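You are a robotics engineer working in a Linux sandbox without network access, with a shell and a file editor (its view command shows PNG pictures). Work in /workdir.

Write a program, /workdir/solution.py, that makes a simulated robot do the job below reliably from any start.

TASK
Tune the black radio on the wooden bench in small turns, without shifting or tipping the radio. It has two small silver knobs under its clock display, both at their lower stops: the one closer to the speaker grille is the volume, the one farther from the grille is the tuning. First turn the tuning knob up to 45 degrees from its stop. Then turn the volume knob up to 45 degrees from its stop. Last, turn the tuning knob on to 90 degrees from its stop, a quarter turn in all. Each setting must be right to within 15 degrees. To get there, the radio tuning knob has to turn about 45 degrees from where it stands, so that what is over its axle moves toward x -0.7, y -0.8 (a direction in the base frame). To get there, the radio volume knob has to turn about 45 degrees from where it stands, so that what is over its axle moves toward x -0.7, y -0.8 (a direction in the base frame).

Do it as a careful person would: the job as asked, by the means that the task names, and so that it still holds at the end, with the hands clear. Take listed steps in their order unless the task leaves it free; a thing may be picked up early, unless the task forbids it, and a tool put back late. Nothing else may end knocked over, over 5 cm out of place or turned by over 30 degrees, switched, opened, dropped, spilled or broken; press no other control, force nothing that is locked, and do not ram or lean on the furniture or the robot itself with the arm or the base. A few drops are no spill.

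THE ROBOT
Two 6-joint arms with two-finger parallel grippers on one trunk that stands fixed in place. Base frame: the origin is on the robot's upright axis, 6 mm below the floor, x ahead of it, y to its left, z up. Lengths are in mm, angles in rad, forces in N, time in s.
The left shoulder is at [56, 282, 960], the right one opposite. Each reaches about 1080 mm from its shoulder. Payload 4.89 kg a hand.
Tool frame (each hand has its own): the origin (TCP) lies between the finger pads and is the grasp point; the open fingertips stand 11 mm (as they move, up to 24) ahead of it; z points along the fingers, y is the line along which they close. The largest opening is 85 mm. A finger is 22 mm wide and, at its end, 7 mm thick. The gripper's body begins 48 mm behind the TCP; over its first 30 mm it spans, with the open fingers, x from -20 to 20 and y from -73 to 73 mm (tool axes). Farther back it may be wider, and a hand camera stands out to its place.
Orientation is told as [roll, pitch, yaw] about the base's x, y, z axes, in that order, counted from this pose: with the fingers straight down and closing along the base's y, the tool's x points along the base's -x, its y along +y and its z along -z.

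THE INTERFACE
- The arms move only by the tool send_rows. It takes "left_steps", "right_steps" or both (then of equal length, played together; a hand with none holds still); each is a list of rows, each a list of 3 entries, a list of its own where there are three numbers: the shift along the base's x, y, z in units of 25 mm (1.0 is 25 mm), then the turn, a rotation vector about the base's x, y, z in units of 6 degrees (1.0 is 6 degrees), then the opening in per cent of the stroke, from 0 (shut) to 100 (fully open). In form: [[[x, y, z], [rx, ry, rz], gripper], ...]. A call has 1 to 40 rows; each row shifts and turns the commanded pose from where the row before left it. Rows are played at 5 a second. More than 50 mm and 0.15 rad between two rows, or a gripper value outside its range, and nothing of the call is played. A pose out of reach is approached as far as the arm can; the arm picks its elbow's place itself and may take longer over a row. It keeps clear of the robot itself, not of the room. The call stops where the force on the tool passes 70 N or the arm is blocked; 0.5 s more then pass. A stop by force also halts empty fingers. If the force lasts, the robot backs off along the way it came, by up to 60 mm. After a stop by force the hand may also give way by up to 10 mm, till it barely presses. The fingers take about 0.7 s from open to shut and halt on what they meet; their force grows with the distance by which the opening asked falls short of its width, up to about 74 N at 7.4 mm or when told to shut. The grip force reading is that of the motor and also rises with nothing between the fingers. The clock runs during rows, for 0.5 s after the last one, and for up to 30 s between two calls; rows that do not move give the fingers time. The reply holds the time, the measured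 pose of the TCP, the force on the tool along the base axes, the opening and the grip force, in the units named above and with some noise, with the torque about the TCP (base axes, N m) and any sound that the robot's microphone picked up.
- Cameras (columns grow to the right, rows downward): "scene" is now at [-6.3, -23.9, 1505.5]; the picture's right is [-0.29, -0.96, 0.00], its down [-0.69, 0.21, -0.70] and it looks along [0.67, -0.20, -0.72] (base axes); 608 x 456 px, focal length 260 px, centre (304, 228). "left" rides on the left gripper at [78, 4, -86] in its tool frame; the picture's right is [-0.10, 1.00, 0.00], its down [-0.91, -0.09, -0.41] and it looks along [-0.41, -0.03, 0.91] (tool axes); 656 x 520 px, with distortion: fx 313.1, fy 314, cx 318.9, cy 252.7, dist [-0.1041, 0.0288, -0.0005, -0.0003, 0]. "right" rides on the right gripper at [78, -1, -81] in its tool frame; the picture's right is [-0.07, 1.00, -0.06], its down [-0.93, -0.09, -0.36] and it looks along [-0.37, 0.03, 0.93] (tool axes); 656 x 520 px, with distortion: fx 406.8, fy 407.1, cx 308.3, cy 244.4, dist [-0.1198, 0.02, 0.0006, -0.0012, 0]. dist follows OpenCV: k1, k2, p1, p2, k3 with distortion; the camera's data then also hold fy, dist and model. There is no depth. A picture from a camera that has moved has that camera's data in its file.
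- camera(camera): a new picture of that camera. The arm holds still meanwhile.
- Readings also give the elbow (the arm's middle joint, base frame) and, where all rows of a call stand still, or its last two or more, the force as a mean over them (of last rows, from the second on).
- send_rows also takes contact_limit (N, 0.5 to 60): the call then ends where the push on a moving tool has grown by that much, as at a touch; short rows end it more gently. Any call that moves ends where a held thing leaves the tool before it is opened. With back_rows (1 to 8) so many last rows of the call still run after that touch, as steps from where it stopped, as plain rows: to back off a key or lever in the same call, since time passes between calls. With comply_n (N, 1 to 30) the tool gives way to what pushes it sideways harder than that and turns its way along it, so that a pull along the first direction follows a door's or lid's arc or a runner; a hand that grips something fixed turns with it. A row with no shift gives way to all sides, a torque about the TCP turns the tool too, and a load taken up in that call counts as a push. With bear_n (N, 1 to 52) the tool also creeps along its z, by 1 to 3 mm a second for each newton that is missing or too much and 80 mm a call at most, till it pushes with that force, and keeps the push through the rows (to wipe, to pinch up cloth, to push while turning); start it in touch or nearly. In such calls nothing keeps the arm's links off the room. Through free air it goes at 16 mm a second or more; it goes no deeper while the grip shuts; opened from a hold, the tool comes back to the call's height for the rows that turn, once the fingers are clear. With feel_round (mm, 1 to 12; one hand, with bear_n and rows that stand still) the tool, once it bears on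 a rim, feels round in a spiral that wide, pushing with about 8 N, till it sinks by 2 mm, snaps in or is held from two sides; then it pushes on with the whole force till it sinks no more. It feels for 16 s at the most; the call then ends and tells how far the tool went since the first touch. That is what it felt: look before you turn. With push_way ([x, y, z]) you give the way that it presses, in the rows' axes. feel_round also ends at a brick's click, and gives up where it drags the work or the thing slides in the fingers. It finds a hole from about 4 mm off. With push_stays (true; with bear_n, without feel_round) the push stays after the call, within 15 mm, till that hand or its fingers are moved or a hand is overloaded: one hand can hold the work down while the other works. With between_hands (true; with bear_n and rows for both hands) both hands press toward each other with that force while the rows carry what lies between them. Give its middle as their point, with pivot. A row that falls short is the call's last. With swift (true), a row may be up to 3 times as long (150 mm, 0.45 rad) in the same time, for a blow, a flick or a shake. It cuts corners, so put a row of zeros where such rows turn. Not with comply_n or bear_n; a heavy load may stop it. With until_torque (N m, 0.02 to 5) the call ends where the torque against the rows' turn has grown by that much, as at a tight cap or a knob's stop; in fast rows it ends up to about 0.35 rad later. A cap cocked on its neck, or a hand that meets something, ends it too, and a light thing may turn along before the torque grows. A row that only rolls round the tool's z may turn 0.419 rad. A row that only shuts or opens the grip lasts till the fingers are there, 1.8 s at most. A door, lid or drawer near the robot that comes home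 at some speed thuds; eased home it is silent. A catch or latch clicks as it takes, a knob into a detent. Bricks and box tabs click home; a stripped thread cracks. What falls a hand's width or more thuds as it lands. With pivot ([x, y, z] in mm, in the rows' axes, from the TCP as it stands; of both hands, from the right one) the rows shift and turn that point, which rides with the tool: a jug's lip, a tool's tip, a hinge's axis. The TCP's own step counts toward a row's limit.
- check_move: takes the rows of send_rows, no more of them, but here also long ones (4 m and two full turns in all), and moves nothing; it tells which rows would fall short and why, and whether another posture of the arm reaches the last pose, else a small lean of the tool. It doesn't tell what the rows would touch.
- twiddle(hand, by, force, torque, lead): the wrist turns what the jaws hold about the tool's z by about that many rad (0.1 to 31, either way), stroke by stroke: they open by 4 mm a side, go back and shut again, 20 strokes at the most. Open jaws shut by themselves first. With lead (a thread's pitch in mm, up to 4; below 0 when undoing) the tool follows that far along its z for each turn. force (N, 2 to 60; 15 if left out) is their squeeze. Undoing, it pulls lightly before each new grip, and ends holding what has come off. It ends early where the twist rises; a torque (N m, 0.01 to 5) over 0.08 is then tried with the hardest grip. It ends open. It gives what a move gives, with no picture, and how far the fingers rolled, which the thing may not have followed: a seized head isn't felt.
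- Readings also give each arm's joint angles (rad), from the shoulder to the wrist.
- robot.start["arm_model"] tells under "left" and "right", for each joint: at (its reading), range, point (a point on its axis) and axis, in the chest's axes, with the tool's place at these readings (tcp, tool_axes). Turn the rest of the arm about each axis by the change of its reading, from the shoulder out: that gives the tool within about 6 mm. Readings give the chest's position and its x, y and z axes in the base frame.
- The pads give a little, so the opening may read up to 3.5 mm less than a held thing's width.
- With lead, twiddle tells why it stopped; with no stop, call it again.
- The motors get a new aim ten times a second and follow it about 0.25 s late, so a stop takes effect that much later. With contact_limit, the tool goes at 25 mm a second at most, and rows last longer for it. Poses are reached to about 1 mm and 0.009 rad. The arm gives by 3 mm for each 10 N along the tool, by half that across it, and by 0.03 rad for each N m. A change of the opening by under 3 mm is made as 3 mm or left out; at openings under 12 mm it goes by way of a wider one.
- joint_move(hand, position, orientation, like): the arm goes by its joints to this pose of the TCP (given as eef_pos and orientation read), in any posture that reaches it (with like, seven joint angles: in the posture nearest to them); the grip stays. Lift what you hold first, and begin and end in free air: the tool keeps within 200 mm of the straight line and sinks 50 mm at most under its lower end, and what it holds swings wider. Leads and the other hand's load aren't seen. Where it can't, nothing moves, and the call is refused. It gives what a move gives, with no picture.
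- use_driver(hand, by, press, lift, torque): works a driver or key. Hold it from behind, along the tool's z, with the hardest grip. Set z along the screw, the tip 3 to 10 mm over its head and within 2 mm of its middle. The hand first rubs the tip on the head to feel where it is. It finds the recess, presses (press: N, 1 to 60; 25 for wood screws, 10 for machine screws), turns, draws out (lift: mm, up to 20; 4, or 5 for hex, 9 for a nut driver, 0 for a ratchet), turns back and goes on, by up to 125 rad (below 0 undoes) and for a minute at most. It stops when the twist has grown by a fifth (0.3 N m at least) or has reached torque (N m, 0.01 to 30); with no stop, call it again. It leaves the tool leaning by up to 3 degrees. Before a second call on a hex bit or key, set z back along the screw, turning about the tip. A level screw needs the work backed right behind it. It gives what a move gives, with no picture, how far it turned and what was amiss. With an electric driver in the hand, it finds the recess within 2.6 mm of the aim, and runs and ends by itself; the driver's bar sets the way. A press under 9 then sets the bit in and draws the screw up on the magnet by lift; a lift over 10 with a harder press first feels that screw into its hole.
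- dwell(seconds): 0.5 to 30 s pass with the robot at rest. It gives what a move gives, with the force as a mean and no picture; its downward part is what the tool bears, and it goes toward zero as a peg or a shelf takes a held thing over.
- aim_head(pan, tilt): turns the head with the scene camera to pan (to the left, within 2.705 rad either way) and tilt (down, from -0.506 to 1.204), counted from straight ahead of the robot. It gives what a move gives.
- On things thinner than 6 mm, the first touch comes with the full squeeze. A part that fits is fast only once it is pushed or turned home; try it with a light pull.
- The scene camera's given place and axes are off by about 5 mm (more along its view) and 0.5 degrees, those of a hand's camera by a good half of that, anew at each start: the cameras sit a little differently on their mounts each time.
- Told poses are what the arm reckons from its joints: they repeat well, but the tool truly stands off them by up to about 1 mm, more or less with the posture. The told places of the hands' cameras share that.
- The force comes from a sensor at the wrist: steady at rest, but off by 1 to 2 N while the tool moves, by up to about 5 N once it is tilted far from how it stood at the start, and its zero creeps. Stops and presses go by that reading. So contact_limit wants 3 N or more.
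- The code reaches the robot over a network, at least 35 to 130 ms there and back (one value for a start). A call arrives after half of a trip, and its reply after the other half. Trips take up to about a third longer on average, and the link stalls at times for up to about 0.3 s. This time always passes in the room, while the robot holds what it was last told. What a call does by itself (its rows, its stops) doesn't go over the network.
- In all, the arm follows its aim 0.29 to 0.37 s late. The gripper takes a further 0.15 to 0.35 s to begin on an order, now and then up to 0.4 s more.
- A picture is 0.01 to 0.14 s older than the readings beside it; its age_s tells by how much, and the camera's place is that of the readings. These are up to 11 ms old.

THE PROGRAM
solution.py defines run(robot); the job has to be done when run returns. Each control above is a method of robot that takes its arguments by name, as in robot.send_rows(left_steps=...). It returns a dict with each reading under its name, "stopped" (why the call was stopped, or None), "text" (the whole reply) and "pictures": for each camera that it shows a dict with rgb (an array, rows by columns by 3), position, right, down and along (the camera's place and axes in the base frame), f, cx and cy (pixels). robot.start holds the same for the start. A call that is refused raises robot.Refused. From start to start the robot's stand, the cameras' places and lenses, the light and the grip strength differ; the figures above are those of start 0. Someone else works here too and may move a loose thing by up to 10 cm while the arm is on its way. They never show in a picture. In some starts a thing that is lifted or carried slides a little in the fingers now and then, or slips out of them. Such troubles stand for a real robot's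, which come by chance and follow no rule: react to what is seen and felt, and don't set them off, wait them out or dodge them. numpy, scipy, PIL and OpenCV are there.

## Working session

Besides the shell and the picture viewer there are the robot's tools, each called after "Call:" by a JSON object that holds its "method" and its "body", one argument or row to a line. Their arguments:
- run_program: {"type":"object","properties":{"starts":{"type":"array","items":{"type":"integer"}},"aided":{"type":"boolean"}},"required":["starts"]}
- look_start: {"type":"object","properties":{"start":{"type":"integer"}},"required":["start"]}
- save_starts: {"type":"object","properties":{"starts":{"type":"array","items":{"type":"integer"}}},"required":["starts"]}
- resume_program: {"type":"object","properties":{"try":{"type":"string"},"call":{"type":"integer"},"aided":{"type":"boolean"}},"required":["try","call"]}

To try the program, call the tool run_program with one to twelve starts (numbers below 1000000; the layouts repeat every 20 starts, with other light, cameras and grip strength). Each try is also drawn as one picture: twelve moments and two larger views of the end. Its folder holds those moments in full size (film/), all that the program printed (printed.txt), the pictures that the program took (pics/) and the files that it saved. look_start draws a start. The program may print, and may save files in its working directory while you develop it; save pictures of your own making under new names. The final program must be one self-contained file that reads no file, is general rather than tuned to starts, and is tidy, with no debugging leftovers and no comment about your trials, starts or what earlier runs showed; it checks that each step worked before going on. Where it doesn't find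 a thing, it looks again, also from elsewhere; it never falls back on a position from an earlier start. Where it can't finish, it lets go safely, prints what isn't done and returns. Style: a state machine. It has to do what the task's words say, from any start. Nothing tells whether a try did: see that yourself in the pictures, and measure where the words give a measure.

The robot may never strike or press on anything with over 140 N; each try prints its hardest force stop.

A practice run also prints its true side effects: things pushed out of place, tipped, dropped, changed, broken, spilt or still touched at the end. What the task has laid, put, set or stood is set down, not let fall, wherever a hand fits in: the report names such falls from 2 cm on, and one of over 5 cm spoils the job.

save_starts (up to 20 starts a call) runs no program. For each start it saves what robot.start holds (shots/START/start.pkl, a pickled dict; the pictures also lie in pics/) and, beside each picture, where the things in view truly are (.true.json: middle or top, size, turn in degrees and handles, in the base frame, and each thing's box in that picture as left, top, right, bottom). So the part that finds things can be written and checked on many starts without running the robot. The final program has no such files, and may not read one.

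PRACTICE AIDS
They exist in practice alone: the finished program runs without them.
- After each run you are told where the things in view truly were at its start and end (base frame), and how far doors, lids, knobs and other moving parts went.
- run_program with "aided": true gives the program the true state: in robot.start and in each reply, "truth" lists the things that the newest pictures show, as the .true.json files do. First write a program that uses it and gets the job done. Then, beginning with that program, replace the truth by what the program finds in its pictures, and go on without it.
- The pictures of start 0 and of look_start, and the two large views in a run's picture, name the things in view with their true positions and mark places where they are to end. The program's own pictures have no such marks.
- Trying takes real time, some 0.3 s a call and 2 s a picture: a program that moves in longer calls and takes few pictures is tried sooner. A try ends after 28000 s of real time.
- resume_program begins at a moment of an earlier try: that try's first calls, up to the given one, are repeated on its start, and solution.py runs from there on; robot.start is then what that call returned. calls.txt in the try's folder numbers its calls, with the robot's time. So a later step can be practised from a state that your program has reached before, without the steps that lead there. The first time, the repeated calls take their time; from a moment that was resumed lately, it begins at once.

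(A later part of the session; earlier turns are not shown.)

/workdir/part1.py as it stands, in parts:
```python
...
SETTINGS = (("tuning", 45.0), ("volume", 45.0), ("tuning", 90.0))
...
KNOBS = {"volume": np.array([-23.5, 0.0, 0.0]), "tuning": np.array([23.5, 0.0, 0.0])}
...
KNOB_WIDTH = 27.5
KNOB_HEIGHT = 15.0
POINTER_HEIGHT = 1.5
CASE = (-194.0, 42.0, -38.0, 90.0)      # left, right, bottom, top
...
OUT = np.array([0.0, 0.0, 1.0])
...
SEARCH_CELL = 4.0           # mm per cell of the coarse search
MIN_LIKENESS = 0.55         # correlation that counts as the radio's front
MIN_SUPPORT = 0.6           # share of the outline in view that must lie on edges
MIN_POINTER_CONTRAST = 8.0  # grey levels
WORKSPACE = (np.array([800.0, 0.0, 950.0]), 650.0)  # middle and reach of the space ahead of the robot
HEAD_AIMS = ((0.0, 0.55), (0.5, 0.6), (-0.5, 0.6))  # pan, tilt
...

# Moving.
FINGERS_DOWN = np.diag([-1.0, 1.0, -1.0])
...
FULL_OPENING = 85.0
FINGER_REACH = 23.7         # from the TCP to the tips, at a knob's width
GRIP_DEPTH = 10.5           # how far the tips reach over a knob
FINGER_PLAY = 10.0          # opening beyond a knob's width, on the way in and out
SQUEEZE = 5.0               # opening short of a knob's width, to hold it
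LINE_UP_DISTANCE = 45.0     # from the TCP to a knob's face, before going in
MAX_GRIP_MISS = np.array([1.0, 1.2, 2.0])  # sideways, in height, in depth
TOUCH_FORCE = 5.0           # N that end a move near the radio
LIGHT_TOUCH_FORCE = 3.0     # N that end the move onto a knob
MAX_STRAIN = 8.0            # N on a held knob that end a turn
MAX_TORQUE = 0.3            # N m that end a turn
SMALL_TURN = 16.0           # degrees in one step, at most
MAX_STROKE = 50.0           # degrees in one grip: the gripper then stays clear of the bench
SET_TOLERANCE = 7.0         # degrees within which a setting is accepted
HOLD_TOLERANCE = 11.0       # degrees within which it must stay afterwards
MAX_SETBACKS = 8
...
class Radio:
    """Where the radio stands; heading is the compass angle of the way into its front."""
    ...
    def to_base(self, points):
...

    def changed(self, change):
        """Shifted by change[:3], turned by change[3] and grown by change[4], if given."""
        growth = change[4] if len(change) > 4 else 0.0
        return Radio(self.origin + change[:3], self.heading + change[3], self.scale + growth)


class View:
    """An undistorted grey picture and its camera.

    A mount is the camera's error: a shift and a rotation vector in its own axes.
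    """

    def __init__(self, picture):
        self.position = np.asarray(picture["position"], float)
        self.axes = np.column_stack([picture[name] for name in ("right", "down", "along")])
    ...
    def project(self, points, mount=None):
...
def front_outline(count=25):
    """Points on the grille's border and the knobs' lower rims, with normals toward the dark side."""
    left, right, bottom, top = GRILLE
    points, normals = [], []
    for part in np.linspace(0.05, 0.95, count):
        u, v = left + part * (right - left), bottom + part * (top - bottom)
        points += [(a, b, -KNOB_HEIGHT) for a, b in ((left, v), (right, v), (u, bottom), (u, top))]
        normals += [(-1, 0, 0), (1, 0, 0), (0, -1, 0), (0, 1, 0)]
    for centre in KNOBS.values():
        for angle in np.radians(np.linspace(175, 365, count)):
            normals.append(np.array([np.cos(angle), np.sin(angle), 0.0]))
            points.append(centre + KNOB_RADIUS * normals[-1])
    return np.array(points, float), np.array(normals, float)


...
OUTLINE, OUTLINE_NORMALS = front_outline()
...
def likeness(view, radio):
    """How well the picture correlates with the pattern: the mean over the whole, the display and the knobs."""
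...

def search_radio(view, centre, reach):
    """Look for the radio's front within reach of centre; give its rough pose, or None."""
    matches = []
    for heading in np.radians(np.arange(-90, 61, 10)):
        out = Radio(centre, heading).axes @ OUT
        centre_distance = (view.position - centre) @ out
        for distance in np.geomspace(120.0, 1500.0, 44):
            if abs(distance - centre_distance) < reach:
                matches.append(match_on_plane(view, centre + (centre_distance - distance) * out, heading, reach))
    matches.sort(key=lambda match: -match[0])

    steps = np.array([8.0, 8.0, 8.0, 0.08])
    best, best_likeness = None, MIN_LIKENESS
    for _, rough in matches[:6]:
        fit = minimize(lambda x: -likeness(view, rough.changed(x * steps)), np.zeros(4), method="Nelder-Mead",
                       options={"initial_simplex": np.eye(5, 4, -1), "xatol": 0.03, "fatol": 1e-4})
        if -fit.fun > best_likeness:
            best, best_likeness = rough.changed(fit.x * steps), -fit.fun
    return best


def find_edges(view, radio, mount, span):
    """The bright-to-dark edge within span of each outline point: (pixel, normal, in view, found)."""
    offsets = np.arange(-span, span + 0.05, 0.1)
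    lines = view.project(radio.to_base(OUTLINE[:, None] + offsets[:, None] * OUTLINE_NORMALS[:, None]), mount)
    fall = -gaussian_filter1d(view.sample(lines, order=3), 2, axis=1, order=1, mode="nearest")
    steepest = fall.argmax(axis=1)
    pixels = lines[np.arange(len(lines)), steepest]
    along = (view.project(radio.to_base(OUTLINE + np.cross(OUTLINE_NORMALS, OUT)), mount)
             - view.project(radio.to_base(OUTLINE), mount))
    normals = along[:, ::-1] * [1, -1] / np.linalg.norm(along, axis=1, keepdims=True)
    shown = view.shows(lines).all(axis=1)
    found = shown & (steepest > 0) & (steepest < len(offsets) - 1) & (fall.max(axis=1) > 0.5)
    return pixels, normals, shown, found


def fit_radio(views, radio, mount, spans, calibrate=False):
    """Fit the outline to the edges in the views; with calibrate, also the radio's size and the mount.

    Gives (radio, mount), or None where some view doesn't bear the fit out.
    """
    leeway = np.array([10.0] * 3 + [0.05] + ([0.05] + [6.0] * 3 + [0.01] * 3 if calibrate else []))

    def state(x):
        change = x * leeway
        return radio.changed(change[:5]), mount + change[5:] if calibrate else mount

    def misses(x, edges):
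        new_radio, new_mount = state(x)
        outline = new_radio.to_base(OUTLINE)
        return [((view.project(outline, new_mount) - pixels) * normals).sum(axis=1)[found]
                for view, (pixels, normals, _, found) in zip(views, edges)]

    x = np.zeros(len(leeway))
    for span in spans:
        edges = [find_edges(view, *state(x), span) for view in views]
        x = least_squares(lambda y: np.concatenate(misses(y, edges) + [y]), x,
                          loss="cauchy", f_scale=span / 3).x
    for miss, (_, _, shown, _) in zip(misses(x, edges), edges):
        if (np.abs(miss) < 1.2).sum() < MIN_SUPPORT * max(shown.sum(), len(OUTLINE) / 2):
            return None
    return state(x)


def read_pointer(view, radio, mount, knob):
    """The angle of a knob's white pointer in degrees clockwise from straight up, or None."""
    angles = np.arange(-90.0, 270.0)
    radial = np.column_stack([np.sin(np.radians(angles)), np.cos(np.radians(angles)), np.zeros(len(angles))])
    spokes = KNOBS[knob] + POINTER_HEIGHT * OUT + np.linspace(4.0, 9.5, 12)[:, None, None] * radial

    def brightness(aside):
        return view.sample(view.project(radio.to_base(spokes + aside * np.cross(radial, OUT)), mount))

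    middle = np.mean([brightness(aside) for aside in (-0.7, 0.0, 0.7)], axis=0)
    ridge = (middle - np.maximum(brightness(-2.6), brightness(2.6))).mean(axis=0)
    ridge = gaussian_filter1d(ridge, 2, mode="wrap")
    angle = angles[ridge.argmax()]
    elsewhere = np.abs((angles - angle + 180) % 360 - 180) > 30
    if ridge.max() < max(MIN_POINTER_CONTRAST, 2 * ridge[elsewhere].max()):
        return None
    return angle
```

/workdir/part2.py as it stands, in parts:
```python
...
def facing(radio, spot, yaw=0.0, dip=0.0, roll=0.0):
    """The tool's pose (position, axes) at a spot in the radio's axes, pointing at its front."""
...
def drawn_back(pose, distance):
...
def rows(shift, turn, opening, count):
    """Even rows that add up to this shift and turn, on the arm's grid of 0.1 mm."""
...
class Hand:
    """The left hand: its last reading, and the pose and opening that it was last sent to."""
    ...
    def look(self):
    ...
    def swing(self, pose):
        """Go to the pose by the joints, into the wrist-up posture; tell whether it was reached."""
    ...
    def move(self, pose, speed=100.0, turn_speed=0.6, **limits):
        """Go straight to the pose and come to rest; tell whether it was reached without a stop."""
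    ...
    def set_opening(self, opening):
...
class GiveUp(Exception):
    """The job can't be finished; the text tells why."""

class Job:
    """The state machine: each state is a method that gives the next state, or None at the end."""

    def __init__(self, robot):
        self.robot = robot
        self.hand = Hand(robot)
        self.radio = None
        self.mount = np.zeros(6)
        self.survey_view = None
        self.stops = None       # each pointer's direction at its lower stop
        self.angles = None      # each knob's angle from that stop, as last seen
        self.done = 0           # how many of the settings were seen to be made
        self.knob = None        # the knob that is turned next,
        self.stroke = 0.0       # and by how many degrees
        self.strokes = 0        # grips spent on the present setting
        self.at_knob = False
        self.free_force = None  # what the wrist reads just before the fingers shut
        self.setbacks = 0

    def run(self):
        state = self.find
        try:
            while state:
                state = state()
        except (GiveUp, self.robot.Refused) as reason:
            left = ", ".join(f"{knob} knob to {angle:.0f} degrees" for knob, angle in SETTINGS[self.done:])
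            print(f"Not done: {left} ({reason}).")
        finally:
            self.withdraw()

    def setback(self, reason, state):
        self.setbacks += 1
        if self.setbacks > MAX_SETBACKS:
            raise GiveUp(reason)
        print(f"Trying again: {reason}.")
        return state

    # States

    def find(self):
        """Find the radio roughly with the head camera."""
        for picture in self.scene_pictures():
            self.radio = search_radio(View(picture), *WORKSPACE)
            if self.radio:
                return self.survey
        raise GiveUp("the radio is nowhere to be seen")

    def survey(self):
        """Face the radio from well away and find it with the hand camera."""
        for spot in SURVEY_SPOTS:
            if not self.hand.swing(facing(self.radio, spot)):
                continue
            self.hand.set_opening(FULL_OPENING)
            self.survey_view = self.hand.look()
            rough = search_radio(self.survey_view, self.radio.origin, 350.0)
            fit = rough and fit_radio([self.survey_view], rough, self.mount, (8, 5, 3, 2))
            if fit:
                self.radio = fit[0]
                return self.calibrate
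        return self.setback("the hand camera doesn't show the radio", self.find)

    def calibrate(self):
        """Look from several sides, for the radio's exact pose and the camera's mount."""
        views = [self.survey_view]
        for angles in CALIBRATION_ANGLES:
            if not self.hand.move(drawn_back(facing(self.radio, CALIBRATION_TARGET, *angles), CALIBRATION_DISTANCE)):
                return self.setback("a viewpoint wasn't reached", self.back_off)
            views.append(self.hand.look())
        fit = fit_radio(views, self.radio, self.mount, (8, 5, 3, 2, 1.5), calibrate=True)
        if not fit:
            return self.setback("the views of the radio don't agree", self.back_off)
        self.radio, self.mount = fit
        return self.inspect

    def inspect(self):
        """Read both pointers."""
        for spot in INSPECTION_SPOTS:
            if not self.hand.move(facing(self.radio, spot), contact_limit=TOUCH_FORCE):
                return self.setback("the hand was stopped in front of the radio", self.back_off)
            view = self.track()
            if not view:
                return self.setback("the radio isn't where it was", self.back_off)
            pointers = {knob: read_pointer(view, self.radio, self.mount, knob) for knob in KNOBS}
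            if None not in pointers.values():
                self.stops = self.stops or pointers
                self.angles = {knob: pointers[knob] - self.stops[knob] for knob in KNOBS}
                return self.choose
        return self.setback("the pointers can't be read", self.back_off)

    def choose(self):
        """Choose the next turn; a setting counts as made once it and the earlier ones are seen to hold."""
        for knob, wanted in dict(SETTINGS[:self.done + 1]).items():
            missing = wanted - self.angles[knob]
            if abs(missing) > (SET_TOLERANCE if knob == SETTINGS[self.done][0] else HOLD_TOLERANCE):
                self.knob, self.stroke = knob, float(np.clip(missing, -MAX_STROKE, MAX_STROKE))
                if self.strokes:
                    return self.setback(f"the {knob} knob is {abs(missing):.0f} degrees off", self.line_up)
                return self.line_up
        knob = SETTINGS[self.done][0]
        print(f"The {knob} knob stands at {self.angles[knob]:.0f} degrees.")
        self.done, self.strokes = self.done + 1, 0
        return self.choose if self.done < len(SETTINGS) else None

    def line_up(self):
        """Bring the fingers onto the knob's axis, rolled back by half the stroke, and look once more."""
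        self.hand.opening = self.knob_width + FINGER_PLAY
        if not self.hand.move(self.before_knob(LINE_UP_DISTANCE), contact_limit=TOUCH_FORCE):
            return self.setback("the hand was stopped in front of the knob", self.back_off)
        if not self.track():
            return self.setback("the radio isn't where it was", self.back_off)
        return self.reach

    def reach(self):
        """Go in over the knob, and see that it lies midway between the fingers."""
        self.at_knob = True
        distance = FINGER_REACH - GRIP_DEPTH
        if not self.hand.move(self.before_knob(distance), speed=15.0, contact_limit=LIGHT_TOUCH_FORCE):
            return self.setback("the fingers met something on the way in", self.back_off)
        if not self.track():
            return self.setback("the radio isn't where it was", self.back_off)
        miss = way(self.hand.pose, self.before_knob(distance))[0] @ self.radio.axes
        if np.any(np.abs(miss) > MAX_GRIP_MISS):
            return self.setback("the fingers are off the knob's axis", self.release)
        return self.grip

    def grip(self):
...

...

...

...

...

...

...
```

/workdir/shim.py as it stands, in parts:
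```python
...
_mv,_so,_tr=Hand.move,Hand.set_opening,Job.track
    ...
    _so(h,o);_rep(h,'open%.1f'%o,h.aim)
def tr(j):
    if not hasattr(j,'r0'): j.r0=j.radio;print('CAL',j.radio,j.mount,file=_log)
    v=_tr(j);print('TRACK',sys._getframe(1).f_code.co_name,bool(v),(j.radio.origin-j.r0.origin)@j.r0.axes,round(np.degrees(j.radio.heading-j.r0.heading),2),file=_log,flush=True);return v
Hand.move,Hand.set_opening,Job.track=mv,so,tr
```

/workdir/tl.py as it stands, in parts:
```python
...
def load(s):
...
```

```bash
cd /workdir; paste <(grep TRACK runs/008_start0/dev.txt|cut -c7-) <(grep TRACK runs/008_start14/dev.txt|cut -d' ' -f3-) <(grep TRACK runs/008_start16/dev.txt|cut -d' ' -f3-) <(grep TRACK runs/008_start5/dev.txt|cut -d' ' -f3-); grep -E "^  (reach|open2|turn)" runs/008_start16/dev.txt
```

```text
inspect True [-0.  -0.3 -0.5] 0.12	True [-0.3 -0.2  0.2] -0.07	True [-0.2 -0.4 -0.4] 0.13	True [ 0.1 -0.3  0.1] -0.18
line_up True [-0.  -0.5 -0.4] 0.04	True [-0.2 -0.7  0.1] -0.23	True [0.2 0.5 0.4] 0.08	True [ 0.1 -0.4 -0.2] -0.19
reach True [-0.   0.7  0.8] 0.2	True [-0.2 -0.8  0.3] -0.13	True [ 0.   0.5 -0. ] 0.18	True [ 0.4 -0.7 -0.3] 0.12
inspect True [ 0.3  0.  -0.7] 0.19	True [ 0.6 -0.2  0.6] 0.17	True [ 0.8 -0.3 -0.4] 0.32	True [ 0.5 -0.4  0.2] -0.07
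line_up True [ 0.4 -0.5 -0.8] 0.2	True [ 0.8 -0.   0.4] 0.28	True [ 1.2 -0.2 -0.9] 0.4	True [ 0.7 -0.4  0.1] -0.04
reach True [ 0.3 -0.5 -0.4] 0.15	True [ 0.7 -0.3  1. ] 0.32	True [ 1.  -0.6 -0.8] 0.31	True [ 0.9 -0.9 -0.1] 0.08
inspect True [ 0.7 -0.3 -0.9] 0.4	True [ 1.  -0.2  0.4] 0.15	True [ 1.8 -0.3 -0.3] 0.63	True [ 0.2 -0.4  0.5] -0.26
line_up True [ 0.9 -0.3 -0.8] 0.32	True [ 0.6 -0.5  1. ] 0.07	True [2.1 0.4 0.5] 0.5	True [ 0.4 -0.4  0.7] -0.29
reach True [0.9 0.9 0.6] 0.49	True [ 1.  -0.9  0.9] 0.09	True [2.  0.1 0.6] 0.52	True [ 0.6 -0.5  0.8] -0.07
inspect True [ 0.7 -0.4 -0.8] 0.4	True [ 1.7 -0.2  0.7] 0.29	True [ 2.4 -0.4 -0.2] 0.58	True [ 0.6 -0.3  0.9] -0.39
line_up True [ 1.  -0.4 -0.7] 0.25			
reach True [1.1 0.6 0.3] 0.48			
inspect True [ 1.1 -0.1 -0.8] 0.46			
  reach t 29.6 err [0.3 0.2 0.4] [0.3 0.6 1.9] F [ 0.7 -3.8  2.4] T [-45.3 -13.5   6.7] w 37.8 0.1 
  open22.4 t 31.9 err [-0.1 -0.   0.1] [0.2 0.4 1.3] F [ 0.8 -3.6  2.2] T [-61.4 -13.8   9.1] w 27.2 59.2 
  turn t 34.0 err [-0.1  0.1  0. ] [-2.7  0.1 -0.5] F [ 0.3 -3.3  2.8] T [-22.9 -17.4   8.8] w 27.2 58.8 
  turn t 36.2 err [-0.   0.2 -0.1] [-0.3 -2.  -2.5] F [-0.6 -3.2  2.6] T [-29.4  -0.9   4. ] w 27.2 58.8 
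  turn t 38.3 err [ 0.2  0.1 -0.2] [-1.8  1.2 -1.6] F [-1.7 -2.9  2.5] T [-35.3   3.6   7.1] w 27.2 59.9 
  reach t 51.7 err [-0.1 -0.2  0.1] [-0.9 -1.1  1.6] F [ 0.6 -3.5  2.9] T [-42.  -11.    6.6] w 37.1 0.4 
  open22.4 t 54.4 err [-0.4 -0.1 -0.1] [4.  1.1 0.1] F [ 0.8 -3.3  2.7] T [-53.3 -15.2   4.4] w 27.2 53.1 
  turn t 56.5 err [-0.4 -0.1 -0.3] [ 3.2 -0.3  0.5] F [-0.1 -3.6  2.7] T [-25.   -2.    7.7] w 27.2 53.8 
  turn t 58.6 err [-0.4  0.2 -0.3] [ 4.3  2.4 -0.7] F [-0.4 -3.6  2.8] T [-57.5  -7.3   8.2] w 27.2 54.2 
  turn t 60.8 err [ 0.   0.3 -0.2] [ 4.8 -0.3  0.9] F [-1.8 -3.3  2.7] T [-41.6  30.    6.7] w 27.2 53.4 
  reach t 73.9 err [-0.3  0.3 -0.5] [4.  0.1 1.4] F [ 1.1 -3.5  2.8] T [-41.6 -17.3   5.8] w 37.8 0.2 
  open22.4 t 76.0 err [ 0.1 -0.3  0.4] [ 0.5 -4.   2. ] F [ 1.1 -3.5  2.9] T [-39.  -29.2   6.3] w 27.2 59.8 
  turn t 78.1 err [ 0.  -0.4  0.4] [ 0.1 -4.2 -3.1] F [ 0.  -3.7  3.2] T [-45.  -18.2   5.5] w 27.2 59.4 
  turn t 80.2 err [-0.1 -0.4  0.1] [-1.1  0.5 -3.8] F [-0.8 -3.7  3.1] T [-45.3  -7.7   4.7] w 27.2 59.3 
  turn t 82.4 err [-0.4 -0.1  0.1] [-0.4  1.1  3.2] F [-1.4 -3.   2.7] T [-48.9   4.1  16.8] w 27.2 59.5 
```

```bash
cd /workdir; cat > t4.py <<'E'
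import json,glob,sys,part1 as S
from part1 import *
from PIL import Image
np.set_printoptions(precision=2,suppress=True,linewidth=170)
def pic(f):
    p=json.load(open(f[:-3]+'json'));p['rgb']=np.array(Image.open(f).convert('RGB'));return p
def session(run):
    P=[pic(f) for f in sorted(glob.glob(f'runs/{run}/pics/*_left.png'))[1:]];V=[View(p) for p in P]
    r=search_radio(V[0],np.array([860,-30,930.]),350);r,m=fit_radio(V[:1],r,np.zeros(6),(8,5,3,2))
    r,m=fit_radio(V[:5],r,m,(8,5,3,2,1.5),True);return V,r,m
if __name__=='__main__':
  out=[]
  for run in ('008_start0','008_start16'):
    V,r,m=session(run);row=[]
    for i in (6,7,10):
        r2,_=fit_radio([V[i]],r,m,(3,1.5));px,n,sh,fo=find_edges(V[i],r2,m,1.5);o=V[i].project(r2.to_base(OUTLINE),m)
        im=cv2.cvtColor((255*(V[i].grey/255)**.7).astype(np.uint8),cv2.COLOR_GRAY2RGB)
        for a,b,s,f in zip(o,px,sh,fo):
            if s:
                cv2.circle(im,tuple(a.round().astype(int).tolist()),1,(0,255,0) if f else (0,0,255),-1)
                if f: cv2.line(im,tuple(a.round().astype(int).tolist()),tuple((a+10*(b-a)).round().astype(int).tolist()),(255,0,0),1)
        row.append(im)
    out.append(np.hstack(row))
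  Image.fromarray(np.vstack(out)).save('pics/e.png')
E
python3 t4.py
```

```text
(no output)
```

View /workdir/pics/e.png

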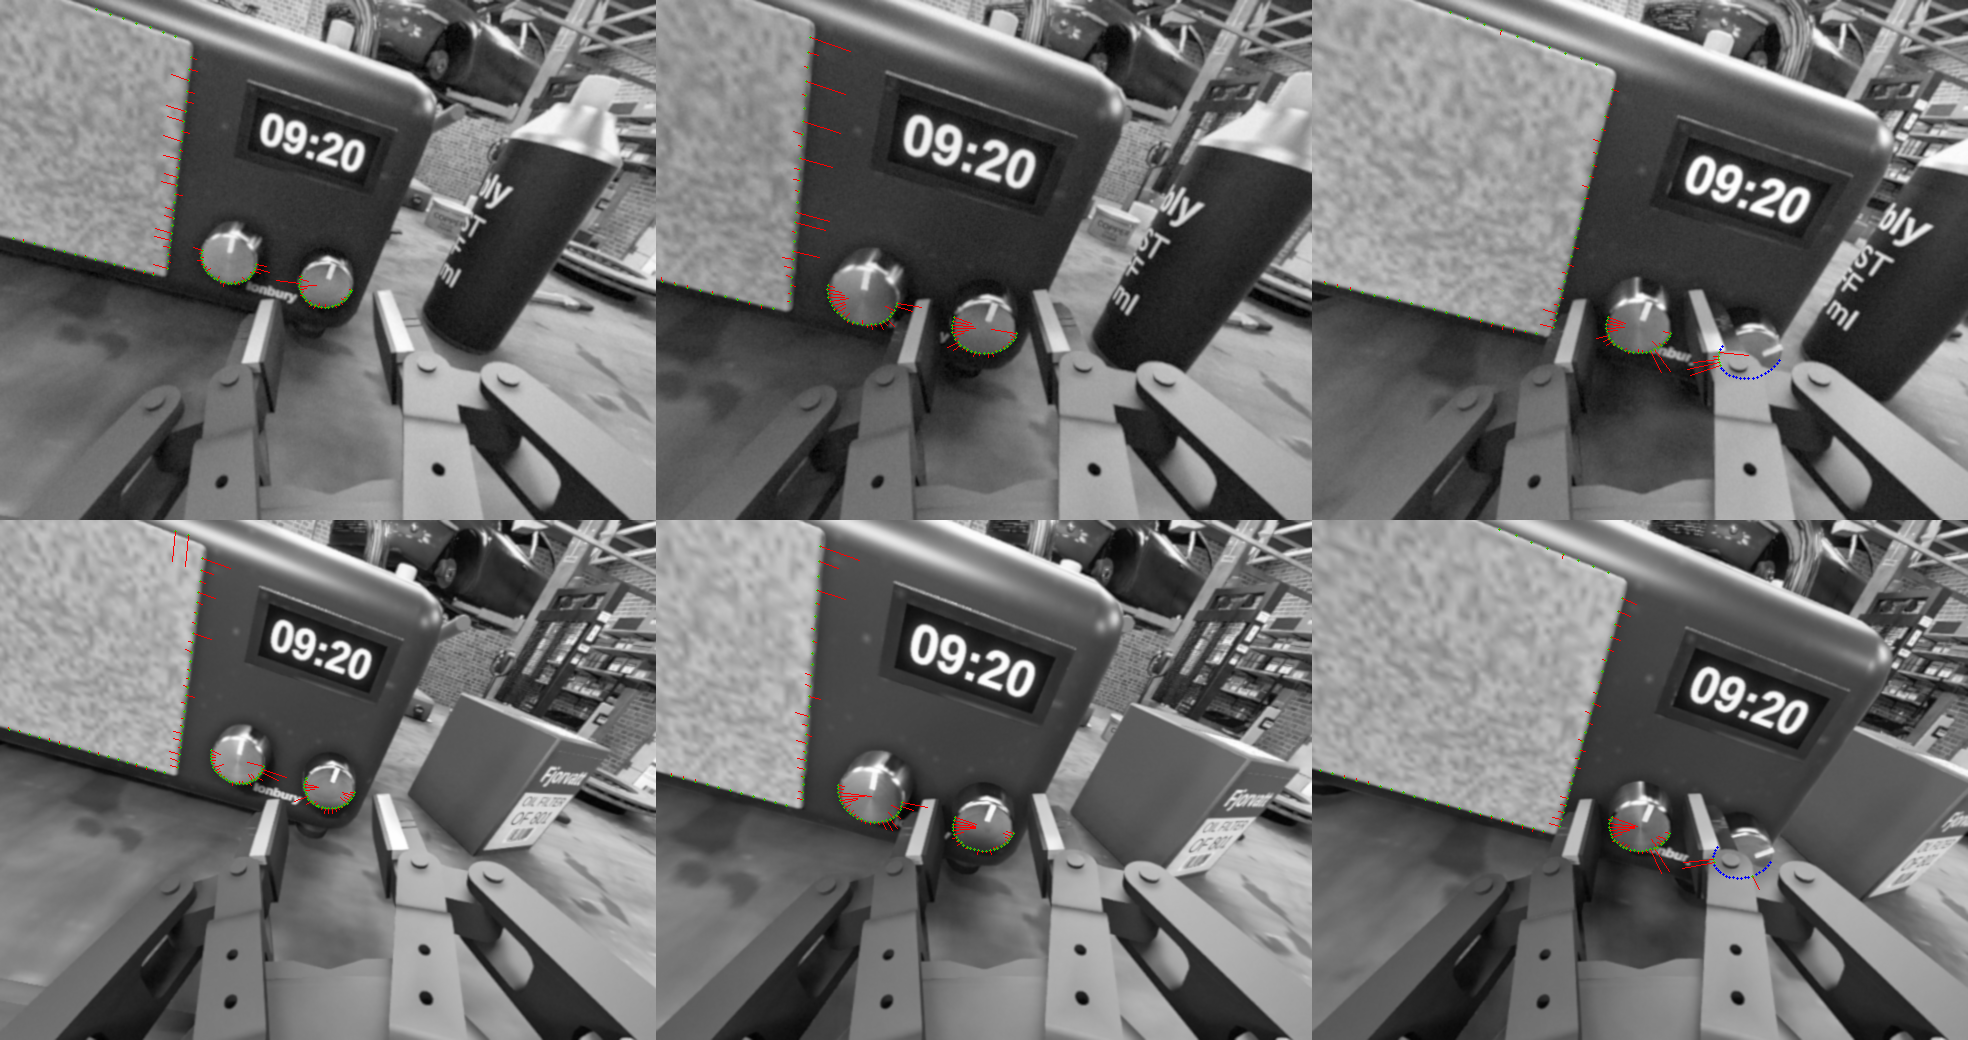

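```bash
cd /workdir; python3 - <<'E'
s=open('part1.py').read()
s=s.replace("np.linspace(175, 365, count)","np.linspace(210, 330, count)")
s=s.replace('''    leeway = np.array([10.0] * 3 + [0.05] + ([0.05] + [6.0] * 3 + [0.01] * 3 if calibrate else []))
''','''    if calibrate:
        leeway = np.array([10.0, 10.0, 10.0, 0.05, 0.05] + [6.0] * 3 + [0.01] * 3)
    else:
        leeway = np.array([10.0, 10.0, 10.0 if free_height else 0.01, 0.05])
''')
open('part1.py','w').write(s.replace("spans, calibrate=False)","spans, calibrate=False, free_height=True)"))
E
cat > t5.py <<'E'
from t4 import *
for G in ((-188.0, -56.2, -28.0, 81.3),(-187.8,-56.0,-27.9,81.4),(-187.7,-55.9,-28,81.3)):
  S.GRILLE=G;S.OUTLINE,S.OUTLINE_NORMALS=S.front_outline();print(G)
  for run in ('008_start0','008_start14','008_start16','008_start5'):
    V,r,m=session(run);o=[];q=[]
    for i in (5,8,11,-1):
        r2,_=fit_radio([V[i]],r,m,(3,1.5),free_height=True);o+=[read_pointer(V[i],r2,m,k) for k in KNOBS]
    for i in (5,6,7):
        r2,_=fit_radio([V[i]],r,m,(3,1.5),free_height=False);q+=list((r2.origin-r.origin)@r.axes)
    print(run,np.array(o),r.origin,round(r.scale,3),np.array(q))
E
python3 t5.py
```

```text
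(-188.0, -56.2, -28.0, 81.3)
008_start0 [-1.  0. -2. 47. 46. 48. 46. 93.] [862.45 -17.99 941.48] 0.997 [ 0.   -0.   -0.06 -0.05 -0.    0.15 -0.01  0.   -0.14]
008_start14 [-3. -1. -3. 46. 46. 47. 46. 92.] [872.87 -37.88 945.48] 1.004 [-0.27 -0.    0.51  0.04 -0.    0.93 -0.21 -0.    1.  ]
008_start16 [ 1.  1.  0. 50. 51. 49. 51. 93.] [843.69  70.59 932.2 ] 0.994 [-0.03 -0.    0.17 -0.    0.   -0.37 -0.06  0.   -0.67]
008_start5 [-2. -1. -3. 47. 48. 47. 47. 92.] [903.66 -66.1  928.47] 0.998 [ 0.15 -0.    0.44  0.3  -0.    0.22  0.6  -0.    0.38]
(-187.8, -56.0, -27.9, 81.4)
008_start0 [-1.  0. -1. 48. 47. 49. 46. 93.] [862.52 -17.91 941.41] 0.998 [ 0.02 -0.   -0.14  0.08 -0.    0.03  0.29 -0.   -0.23]
008_start14 [-2. -1. -2. 47. 46. 47. 46. 93.] [873.01 -37.82 945.37] 1.004 [-0.26 -0.    0.39 -0.05 -0.    0.79 -0.16 -0.    0.9 ]
008_start16 [ 2.  2.  1. 50. 51. 50. 51. 93.] [843.75  70.68 932.13] 0.995 [-0.07 -0.    0.08 -0.07  0.   -0.48 -0.13  0.   -0.71]
008_start5 [-1.  0. -2. 47. 48. 47. 48. 93.] [903.77 -66.01 928.4 ] 0.999 [ 0.2  -0.    0.35  0.28 -0.    0.13  0.51 -0.    0.3 ]
(-187.7, -55.9, -28, 81.3)
008_start0 [ 0.  1. -1. 48. 47. 49. 47. 93.] [862.51 -17.85 941.46] 0.999 [ 0.02 -0.   -0.13  0.17 -0.    0.01  0.46 -0.   -0.3 ]
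008_start14 [-1. -1. -1. 47. 47. 47. 47. 93.] [873.05 -37.73 945.42] 1.004 [-0.22 -0.    0.37  0.04 -0.    0.68 -0.04 -0.    0.8 ]
008_start16 [ 3.  3.  2. 50. 52. 50. 52. 93.] [843.73  70.74 932.19] 0.996 [-0.08 -0.    0.12 -0.1   0.   -0.45 -0.22  0.   -0.64]
008_start5 [-1.  0. -1. 47. 49. 48. 48. 93.] [903.78 -65.94 928.45] 0.999 [ 0.27 -0.    0.31  0.28  0.    0.11  0.53 -0.    0.27]
```

```bash
cd /workdir; python3 - <<'E'
s=open('part1.py').read()
s=s.replace("np.linspace(210, 330, count)","np.linspace(195, 345, count)").replace("(-188.0, -56.2, -28.0, 81.3)","(-187.8, -56.0, -27.9, 81.4)").replace("POINTER_HEIGHT = 1.5","POINTER_HEIGHT = 1.8").replace("MIN_LIKENESS = 0.55","MIN_LIKENESS = 0.56")
i=s.index("def fit_radio");j=s.index("def read_pointer")
s=s[:i]+'''def support(misses, shown):
    """The share of the outline in view that lies on edges; too little in view counts against it."""
    return np.sum(np.abs(misses) < 1.5) / max(shown.sum(), len(OUTLINE) / 2)


def fit_radio(views, radio, mount, spans, leeway):
    """Fit the outline to the edges in the views, looking for them within ever smaller spans.

    Gives (radio, mount), or None where some view doesn't bear the fit out.
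    """
    def state(x):
        change = np.pad(x * leeway, (0, len(CALIBRATING) - len(leeway)))
        return radio.changed(change[:3], change[3], change[4]), mount + change[5:]

    def misses(x, edges):
        new_radio, new_mount = state(x)
        outline = new_radio.to_base(OUTLINE)
        return [((view.project(outline, new_mount) - pixels) * normals).sum(axis=1)[found]
                for view, (pixels, normals, _, found) in zip(views, edges)]

    x = np.zeros(len(leeway))
    for span in spans:
        edges = [find_edges(view, *state(x), span) for view in views]
        x = least_squares(lambda y: np.concatenate(misses(y, edges) + [y]), x,
                          loss="cauchy", f_scale=span / 3).x
    if any(support(miss, shown) < MIN_SUPPORT for miss, (_, _, shown, _) in zip(misses(x, edges), edges)):
        return None
    return state(x)


'''+s[j:]
i=s.index("    def changed(");j=s.index("class View")
s=s[:i]+'''    def changed(self, shift, turn, growth=0.0):
        return Radio(self.origin + shift, self.heading + turn, self.scale + growth)


'''+s[j:]
i=s.index("    matches.sort(");j=s.index("def find_edges")
s=s[:i]+'''    matches.sort(key=lambda match: -match[0])
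    score, radio = max((sharpen_match(view, rough) for _, rough in matches[:8]),
                       key=lambda match: match[0], default=(0.0, None))
    return radio if score > MIN_LIKENESS else None


'''+s[j:]
s=s.replace('''def search_radio(''','''def sharpen_match(view, rough):
    """The pose of the greatest likeness near a rough one, as (likeness, radio)."""
    def pose(x):
        return rough.changed(2 * SEARCH_CELL * x[:3], 0.08 * x[3])

    fit = minimize(lambda x: -likeness(view, pose(x)), np.zeros(4), method="Nelder-Mead",
                   options={"initial_simplex": np.eye(5, 4, -1), "xatol": 0.03, "fatol": 1e-4})
    return -fit.fun, pose(fit.x)


def search_radio(''')
i=s.index("WORKSPACE =");j=s.index("# Moving.")
s=s[:i]+'''MAX_POINTER_SPREAD = 8.0    # degrees by which two views of a pointer may differ
UNMOVED = 1.5               # the radio counts as unmoved while its knobs are seen this near their places

# What a fit may change, and by about how much: the radio's x, y, z, heading and size, then the camera's mount.
PLACING = np.array([10.0, 10.0, 10.0, 0.05])
SLIDING = np.array([10.0, 10.0, 0.01, 0.05])
CALIBRATING = np.array([10.0, 10.0, 10.0, 0.05, 0.05, 6.0, 6.0, 6.0, 0.01, 0.01, 0.01])

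# Where to look for the radio, in the base frame.
WORKSPACE = (np.array([800.0, 0.0, 950.0]), 650.0)                      # middle, reach
HEAD_AIMS = ((0.0, 0.55), (0.5, 0.6), (-0.5, 0.6))                      # pan, tilt
LOOKOUTS = (((560.0, 300.0, 1200.0), -0.7), ((540.0, 100.0, 1230.0), -0.3))  # the hand's place, heading

# Where to look at it from, in its own axes.
SURVEY_SPOTS = ((-40, 110, 300), (-140, 130, 320), (20, 160, 350))
INSPECTION_SPOTS = ((0, 0, 80), (-15, 10, 95), (15, 30, 85), (-50, 5, 110))
CALIBRATION_TARGET = (-50, 25, 0)
CALIBRATION_DISTANCE = 130.0
CALIBRATION_ANGLES = ((0.0, 0.5, 0.0), (-0.35, 0.1, 0.7), (0.35, 0.1, -0.7), (0.0, 0.0, 0.0))  # yaw, dip, roll

'''+s[j:]
s=s.replace("MAX_GRIP_MISS = np.array([1.0, 1.2, 2.0])  # sideways, in height, in depth\n","CLEAR_DISTANCE = 220.0      # from the TCP to the radio's front, for a hand that is clear\nMAX_GRIP_MISS = 1.3         # how far from its place the hand may stand when it shuts\n")
open('part1.py','w').write(s)

s=open('part2.py').read()
i=s.index("class Job:")
s=s[:i]+'''class Job:
    """The state machine: each state is a method that gives the next state, or None at the end."""

    def __init__(self, robot):
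        self.robot = robot
        self.hand = Hand(robot)
        self.search_views = self.views_of_room()
        self.survey_view = None
        self.radio = None
        self.mount = np.zeros(6)
        self.stops = None       # each pointer's direction at its lower stop
        self.angles = None      # each knob's angle from that stop, as last seen
        self.done = 0           # how many of the settings were seen to be made
        self.knob = None        # the knob that is turned next,
        self.stroke = 0.0       # and by how many degrees
        self.turned = False     # whether a turn toward the present setting was made
        self.at_knob = False    # whether the fingers may be around a knob
        self.free_force = None  # what the wrist read just before the fingers shut
        self.setbacks = 0

    def run(self):
        state = self.find
        while state:
            try:
                state = state()
            except (GiveUp, self.robot.Refused) as reason:
                if state == self.finish:
                    print(f"Not done: moving the hand clear ({reason}).")
                    return
                left = ", ".join(f"{knob} knob to {angle:.0f} degrees" for knob, angle in SETTINGS[self.done:])
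                print(f"Not done: {left} ({reason}).")
                state = self.finish

    def setback(self, reason, state):
        self.setbacks += 1
        if self.setbacks > MAX_SETBACKS:
            raise GiveUp(reason)
        print(f"Trying again: {reason}.")
        return state

    # States

    def find(self):
        """Find the radio roughly."""
        for view in self.search_views:
            self.radio = search_radio(view, *WORKSPACE)
            if self.radio:
                return self.survey
        raise GiveUp("the radio is nowhere to be seen")

    def survey(self):
        """Face the radio from well away and find it with the hand camera."""
        for spot in SURVEY_SPOTS:
            if not self.hand.swing(facing(self.radio, spot)):
                continue
            self.hand.set_opening(FULL_OPENING)
            self.survey_view = self.hand.look()
            rough = search_radio(self.survey_view, self.radio.origin, 400.0)
            fit = rough and fit_radio([self.survey_view], rough, self.mount, (10, 6, 3, 2), PLACING)
            if fit:
                self.radio = fit[0]
                return self.calibrate
        return self.setback("the hand camera doesn't show the radio", self.find)

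    def calibrate(self):
        """Look from several sides, for the radio's exact pose and the camera's mount."""
        views = [self.survey_view]
        for angles in CALIBRATION_ANGLES:
            viewpoint = drawn_back(facing(self.radio, CALIBRATION_TARGET, *angles), CALIBRATION_DISTANCE)
            if not self.hand.move(viewpoint):
                return self.setback("a viewpoint wasn't reached", self.back_off)
            views.append(self.hand.look())
            fit = fit_radio(views, self.radio, self.mount, (8, 5, 3, 2, 1.5), CALIBRATING)
            if not fit:
                return self.setback("the views of the radio don't agree", self.back_off)
        self.radio, self.mount = fit
        return self.inspect

    def inspect(self):
        """Read both pointers, until two viewpoints agree on them."""
        readings = []
        for spot in INSPECTION_SPOTS:
            if not self.hand.move(facing(self.radio, spot), contact_limit=TOUCH_FORCE):
                return self.setback("the hand was stopped in front of the radio", self.back_off)
            view = self.hand.look()
            seen = self.track(view)
            if not seen:
                return self.setback("the radio isn't where it was", self.back_off)
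            pointers = [read_pointer(view, seen, self.mount, knob) for knob in KNOBS]
            if None in pointers:
                continue
            for earlier in readings:
                if np.allclose(pointers, earlier, atol=MAX_POINTER_SPREAD):
                    mean = np.mean([pointers, earlier], axis=0)
                    if self.stops is None:
                        self.stops = mean
                    self.angles = dict(zip(KNOBS, mean - self.stops))
                    return self.choose
            readings.append(pointers)
        return self.setback("the pointers can't be read", self.back_off)

    def choose(self):
        """Choose the next turn; a setting counts as made once it and the earlier ones are seen to hold."""
        present = SETTINGS[self.done][0]
        for knob, wanted in dict(SETTINGS[:self.done + 1]).items():
            missing = wanted - self.angles[knob]
            if abs(missing) > (SET_TOLERANCE if knob == present else HOLD_TOLERANCE):
                self.knob, self.stroke = knob, float(np.clip(missing, -MAX_STROKE, MAX_STROKE))
                if self.turned:
                    return self.setback(f"the {knob} knob is {abs(missing):.0f} degrees off", self.line_up)
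                return self.line_up
        print(f"The {present} knob stands at {self.angles[present]:.0f} degrees.")
        self.done, self.turned = self.done + 1, False
        return self.choose if self.done < len(SETTINGS) else self.finish

    def line_up(self):
        """Bring the fingers onto the knob's axis, rolled back by half the stroke, and look once more."""
        self.hand.opening = self.knob_width + FINGER_PLAY
        if not self.hand.move(self.before_knob(LINE_UP_DISTANCE), contact_limit=TOUCH_FORCE):
            return self.setback("the hand was stopped in front of the knob", self.back_off)
        aimed_at = self.radio
        if not self.track(self.hand.look()):
            return self.setback("the radio isn't where it was", self.back_off)
        if self.radio is not aimed_at:
            return self.setback("the knob is a little off its place", self.line_up)
        return self.reach

    def reach(self):
        """Go in over the knob, and see that it lies midway between the fingers."""
        self.at_knob = True
        distance = FINGER_REACH - GRIP_DEPTH
        if not self.hand.move(self.before_knob(distance), speed=15.0, contact_limit=LIGHT_TOUCH_FORCE):
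            return self.setback("the fingers met something on the way in", self.back_off)
        if not self.track(self.hand.look()):
            return self.setback("the radio isn't where it was", self.back_off)
        if np.linalg.norm(self.hand.pose[0] - self.before_knob(distance)[0]) > MAX_GRIP_MISS:
            return self.setback("the fingers are off the knob's axis", self.release)
        return self.grip

    def grip(self):
        """Shut the fingers, and feel that they hold the knob."""
        self.free_force = self.hand.force
        self.hand.set_opening(self.knob_width - SQUEEZE)
        if abs(self.hand.width - self.knob_width) > 3.0 or self.hand.reading["left_grasp_force"] < 5.0:
            return self.setback("the fingers don't hold the knob", self.release)
        return self.turn

    def turn(self):
        """Roll the wrist through the stroke in small steps, as long as nothing resists."""
        self.turned = True
        count = int(np.ceil(abs(self.stroke) / SMALL_TURN))
        step = Rotation.from_euler("z", self.stroke / count, degrees=True).as_matrix()
        for _ in range(count):
            position, axes = self.hand.aim
            strained = np.linalg.norm(self.hand.force - self.free_force) > MAX_STRAIN
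            if strained or not self.hand.move((position, axes @ step), turn_speed=0.3, until_torque=MAX_TORQUE):
                break
        return self.release

    def release(self):
        """Leave the knob, to see how it stands."""
        self.leave_knob()
        return self.inspect

    def back_off(self):
        """Get well away from the radio, to look for it anew."""
        self.withdraw()
        return self.survey

    def finish(self):
        """End with the hand clear."""
        self.withdraw()
        return None

    # Steps that the states share

    @property
    def knob_width(self):
        return KNOB_WIDTH * self.radio.scale

    def before_knob(self, distance):
        return drawn_back(facing(self.radio, KNOBS[self.knob], roll=-np.radians(self.stroke) / 2), distance)

    def views_of_room(self):
        """Views to search, one by one: the first picture, the head's with the hands aside, then the hand's."""
        yield View(self.robot.start["pictures"]["scene"])
        for shift in np.array([[-60.0, 0.0, 150.0], [-40.0, 150.0, 0.0]]):
            self.robot.send_rows(right_steps=rows(shift * [1, -1, 1], np.zeros(3), FULL_OPENING, 8))
            self.hand.move((self.hand.aim[0] + shift, self.hand.aim[1]))
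        for pan, tilt in HEAD_AIMS:
            self.robot.aim_head(pan=pan, tilt=tilt)
            yield View(self.robot.camera(camera="scene")["pictures"]["scene"])
        for place, heading in LOOKOUTS:
            if self.hand.swing(facing(Radio(np.array(place), heading), np.zeros(3), dip=0.1)):
                yield self.hand.look()

    def track(self, view):
        """The radio's pose in this view, or None if it isn't near its place.

        Grips keep aiming at the old pose until it is clearly wrong, so that their nudges don't add up.
        """
        fit = fit_radio([view], self.radio, self.mount, (4, 2, 1.5), SLIDING)
        if not fit:
            return None
        seen, knobs = fit[0], list(KNOBS.values())
        if np.linalg.norm(seen.to_base(knobs) - self.radio.to_base(knobs), axis=1).max() > UNMOVED:
            self.radio = seen
        return seen

    def leave_knob(self):
        """Open the fingers and, once they are open, draw them straight off the knob."""
        for _ in range(3):
            self.hand.set_opening(self.knob_width + FINGER_PLAY)
            is_open = self.hand.width > self.knob_width + FINGER_PLAY / 2
            if is_open and self.hand.move(drawn_back(self.hand.aim, LINE_UP_DISTANCE), speed=40.0):
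                self.at_knob = False
                return
        raise GiveUp("the fingers don't come off the knob")

    def withdraw(self):
        """Let go, and draw the hand out from the radio's front and a little up."""
        if self.at_knob:
            self.leave_knob()
        if self.radio:
            position, axes = self.hand.aim
            out = self.radio.axes @ OUT
            missing = CLEAR_DISTANCE - (position - self.radio.origin) @ out
            if missing > 0 and not self.hand.move((position + missing * (out + [0.0, 0.0, 0.3]), axes)):
                raise GiveUp("the hand's way back is blocked")


def run(robot):
    Job(robot).run()
'''
open('part2.py','w').write(s)
s=open('shim.py').read()
s=s.replace("def tr(j):","def tr(j,view):").replace("v=_tr(j);","v=_tr(j,view);w=v or j.radio;").replace("(j.radio.origin-j.r0.origin)","(w.origin-j.r0.origin)").replace("(j.radio.heading-j.r0","(w.heading-j.r0")
s+='''
_su,_rp,_se=support,read_pointer,search_radio
def support(*a):
    v=_su(*a);print('SUP',round(v,2),file=_log);return v
def read_pointer(*a):
    v=_rp(*a);print('PTR',a[-1],v,file=_log);return v
def search_radio(view,*a):
    v=_se(view,*a);print('SEARCH',v and round(likeness(view,v),2),v,file=_log);return v
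'''
open('shim.py','w').write(s)
E
cat part1.py part2.py shim.py > solution.py
cat > summ.py <<'E'
import sys,glob
for d in sorted(glob.glob(f'runs/{sys.argv[1]}_*')):
    L=open(d+'/dev.txt').read().split('\n')
    g=lambda k:[l.split() for l in L if l.startswith(k)]
    print(d[9:],'like',[x[1] for x in g('SEARCH')],'sup',min(float(x[1]) for x in g('SUP')),'ptr',' '.join(x[2].replace('.0','') for x in g('PTR')),'|',' '.join(g('TRACK')[-1][3:]))
E
```

```text
(no output)
```

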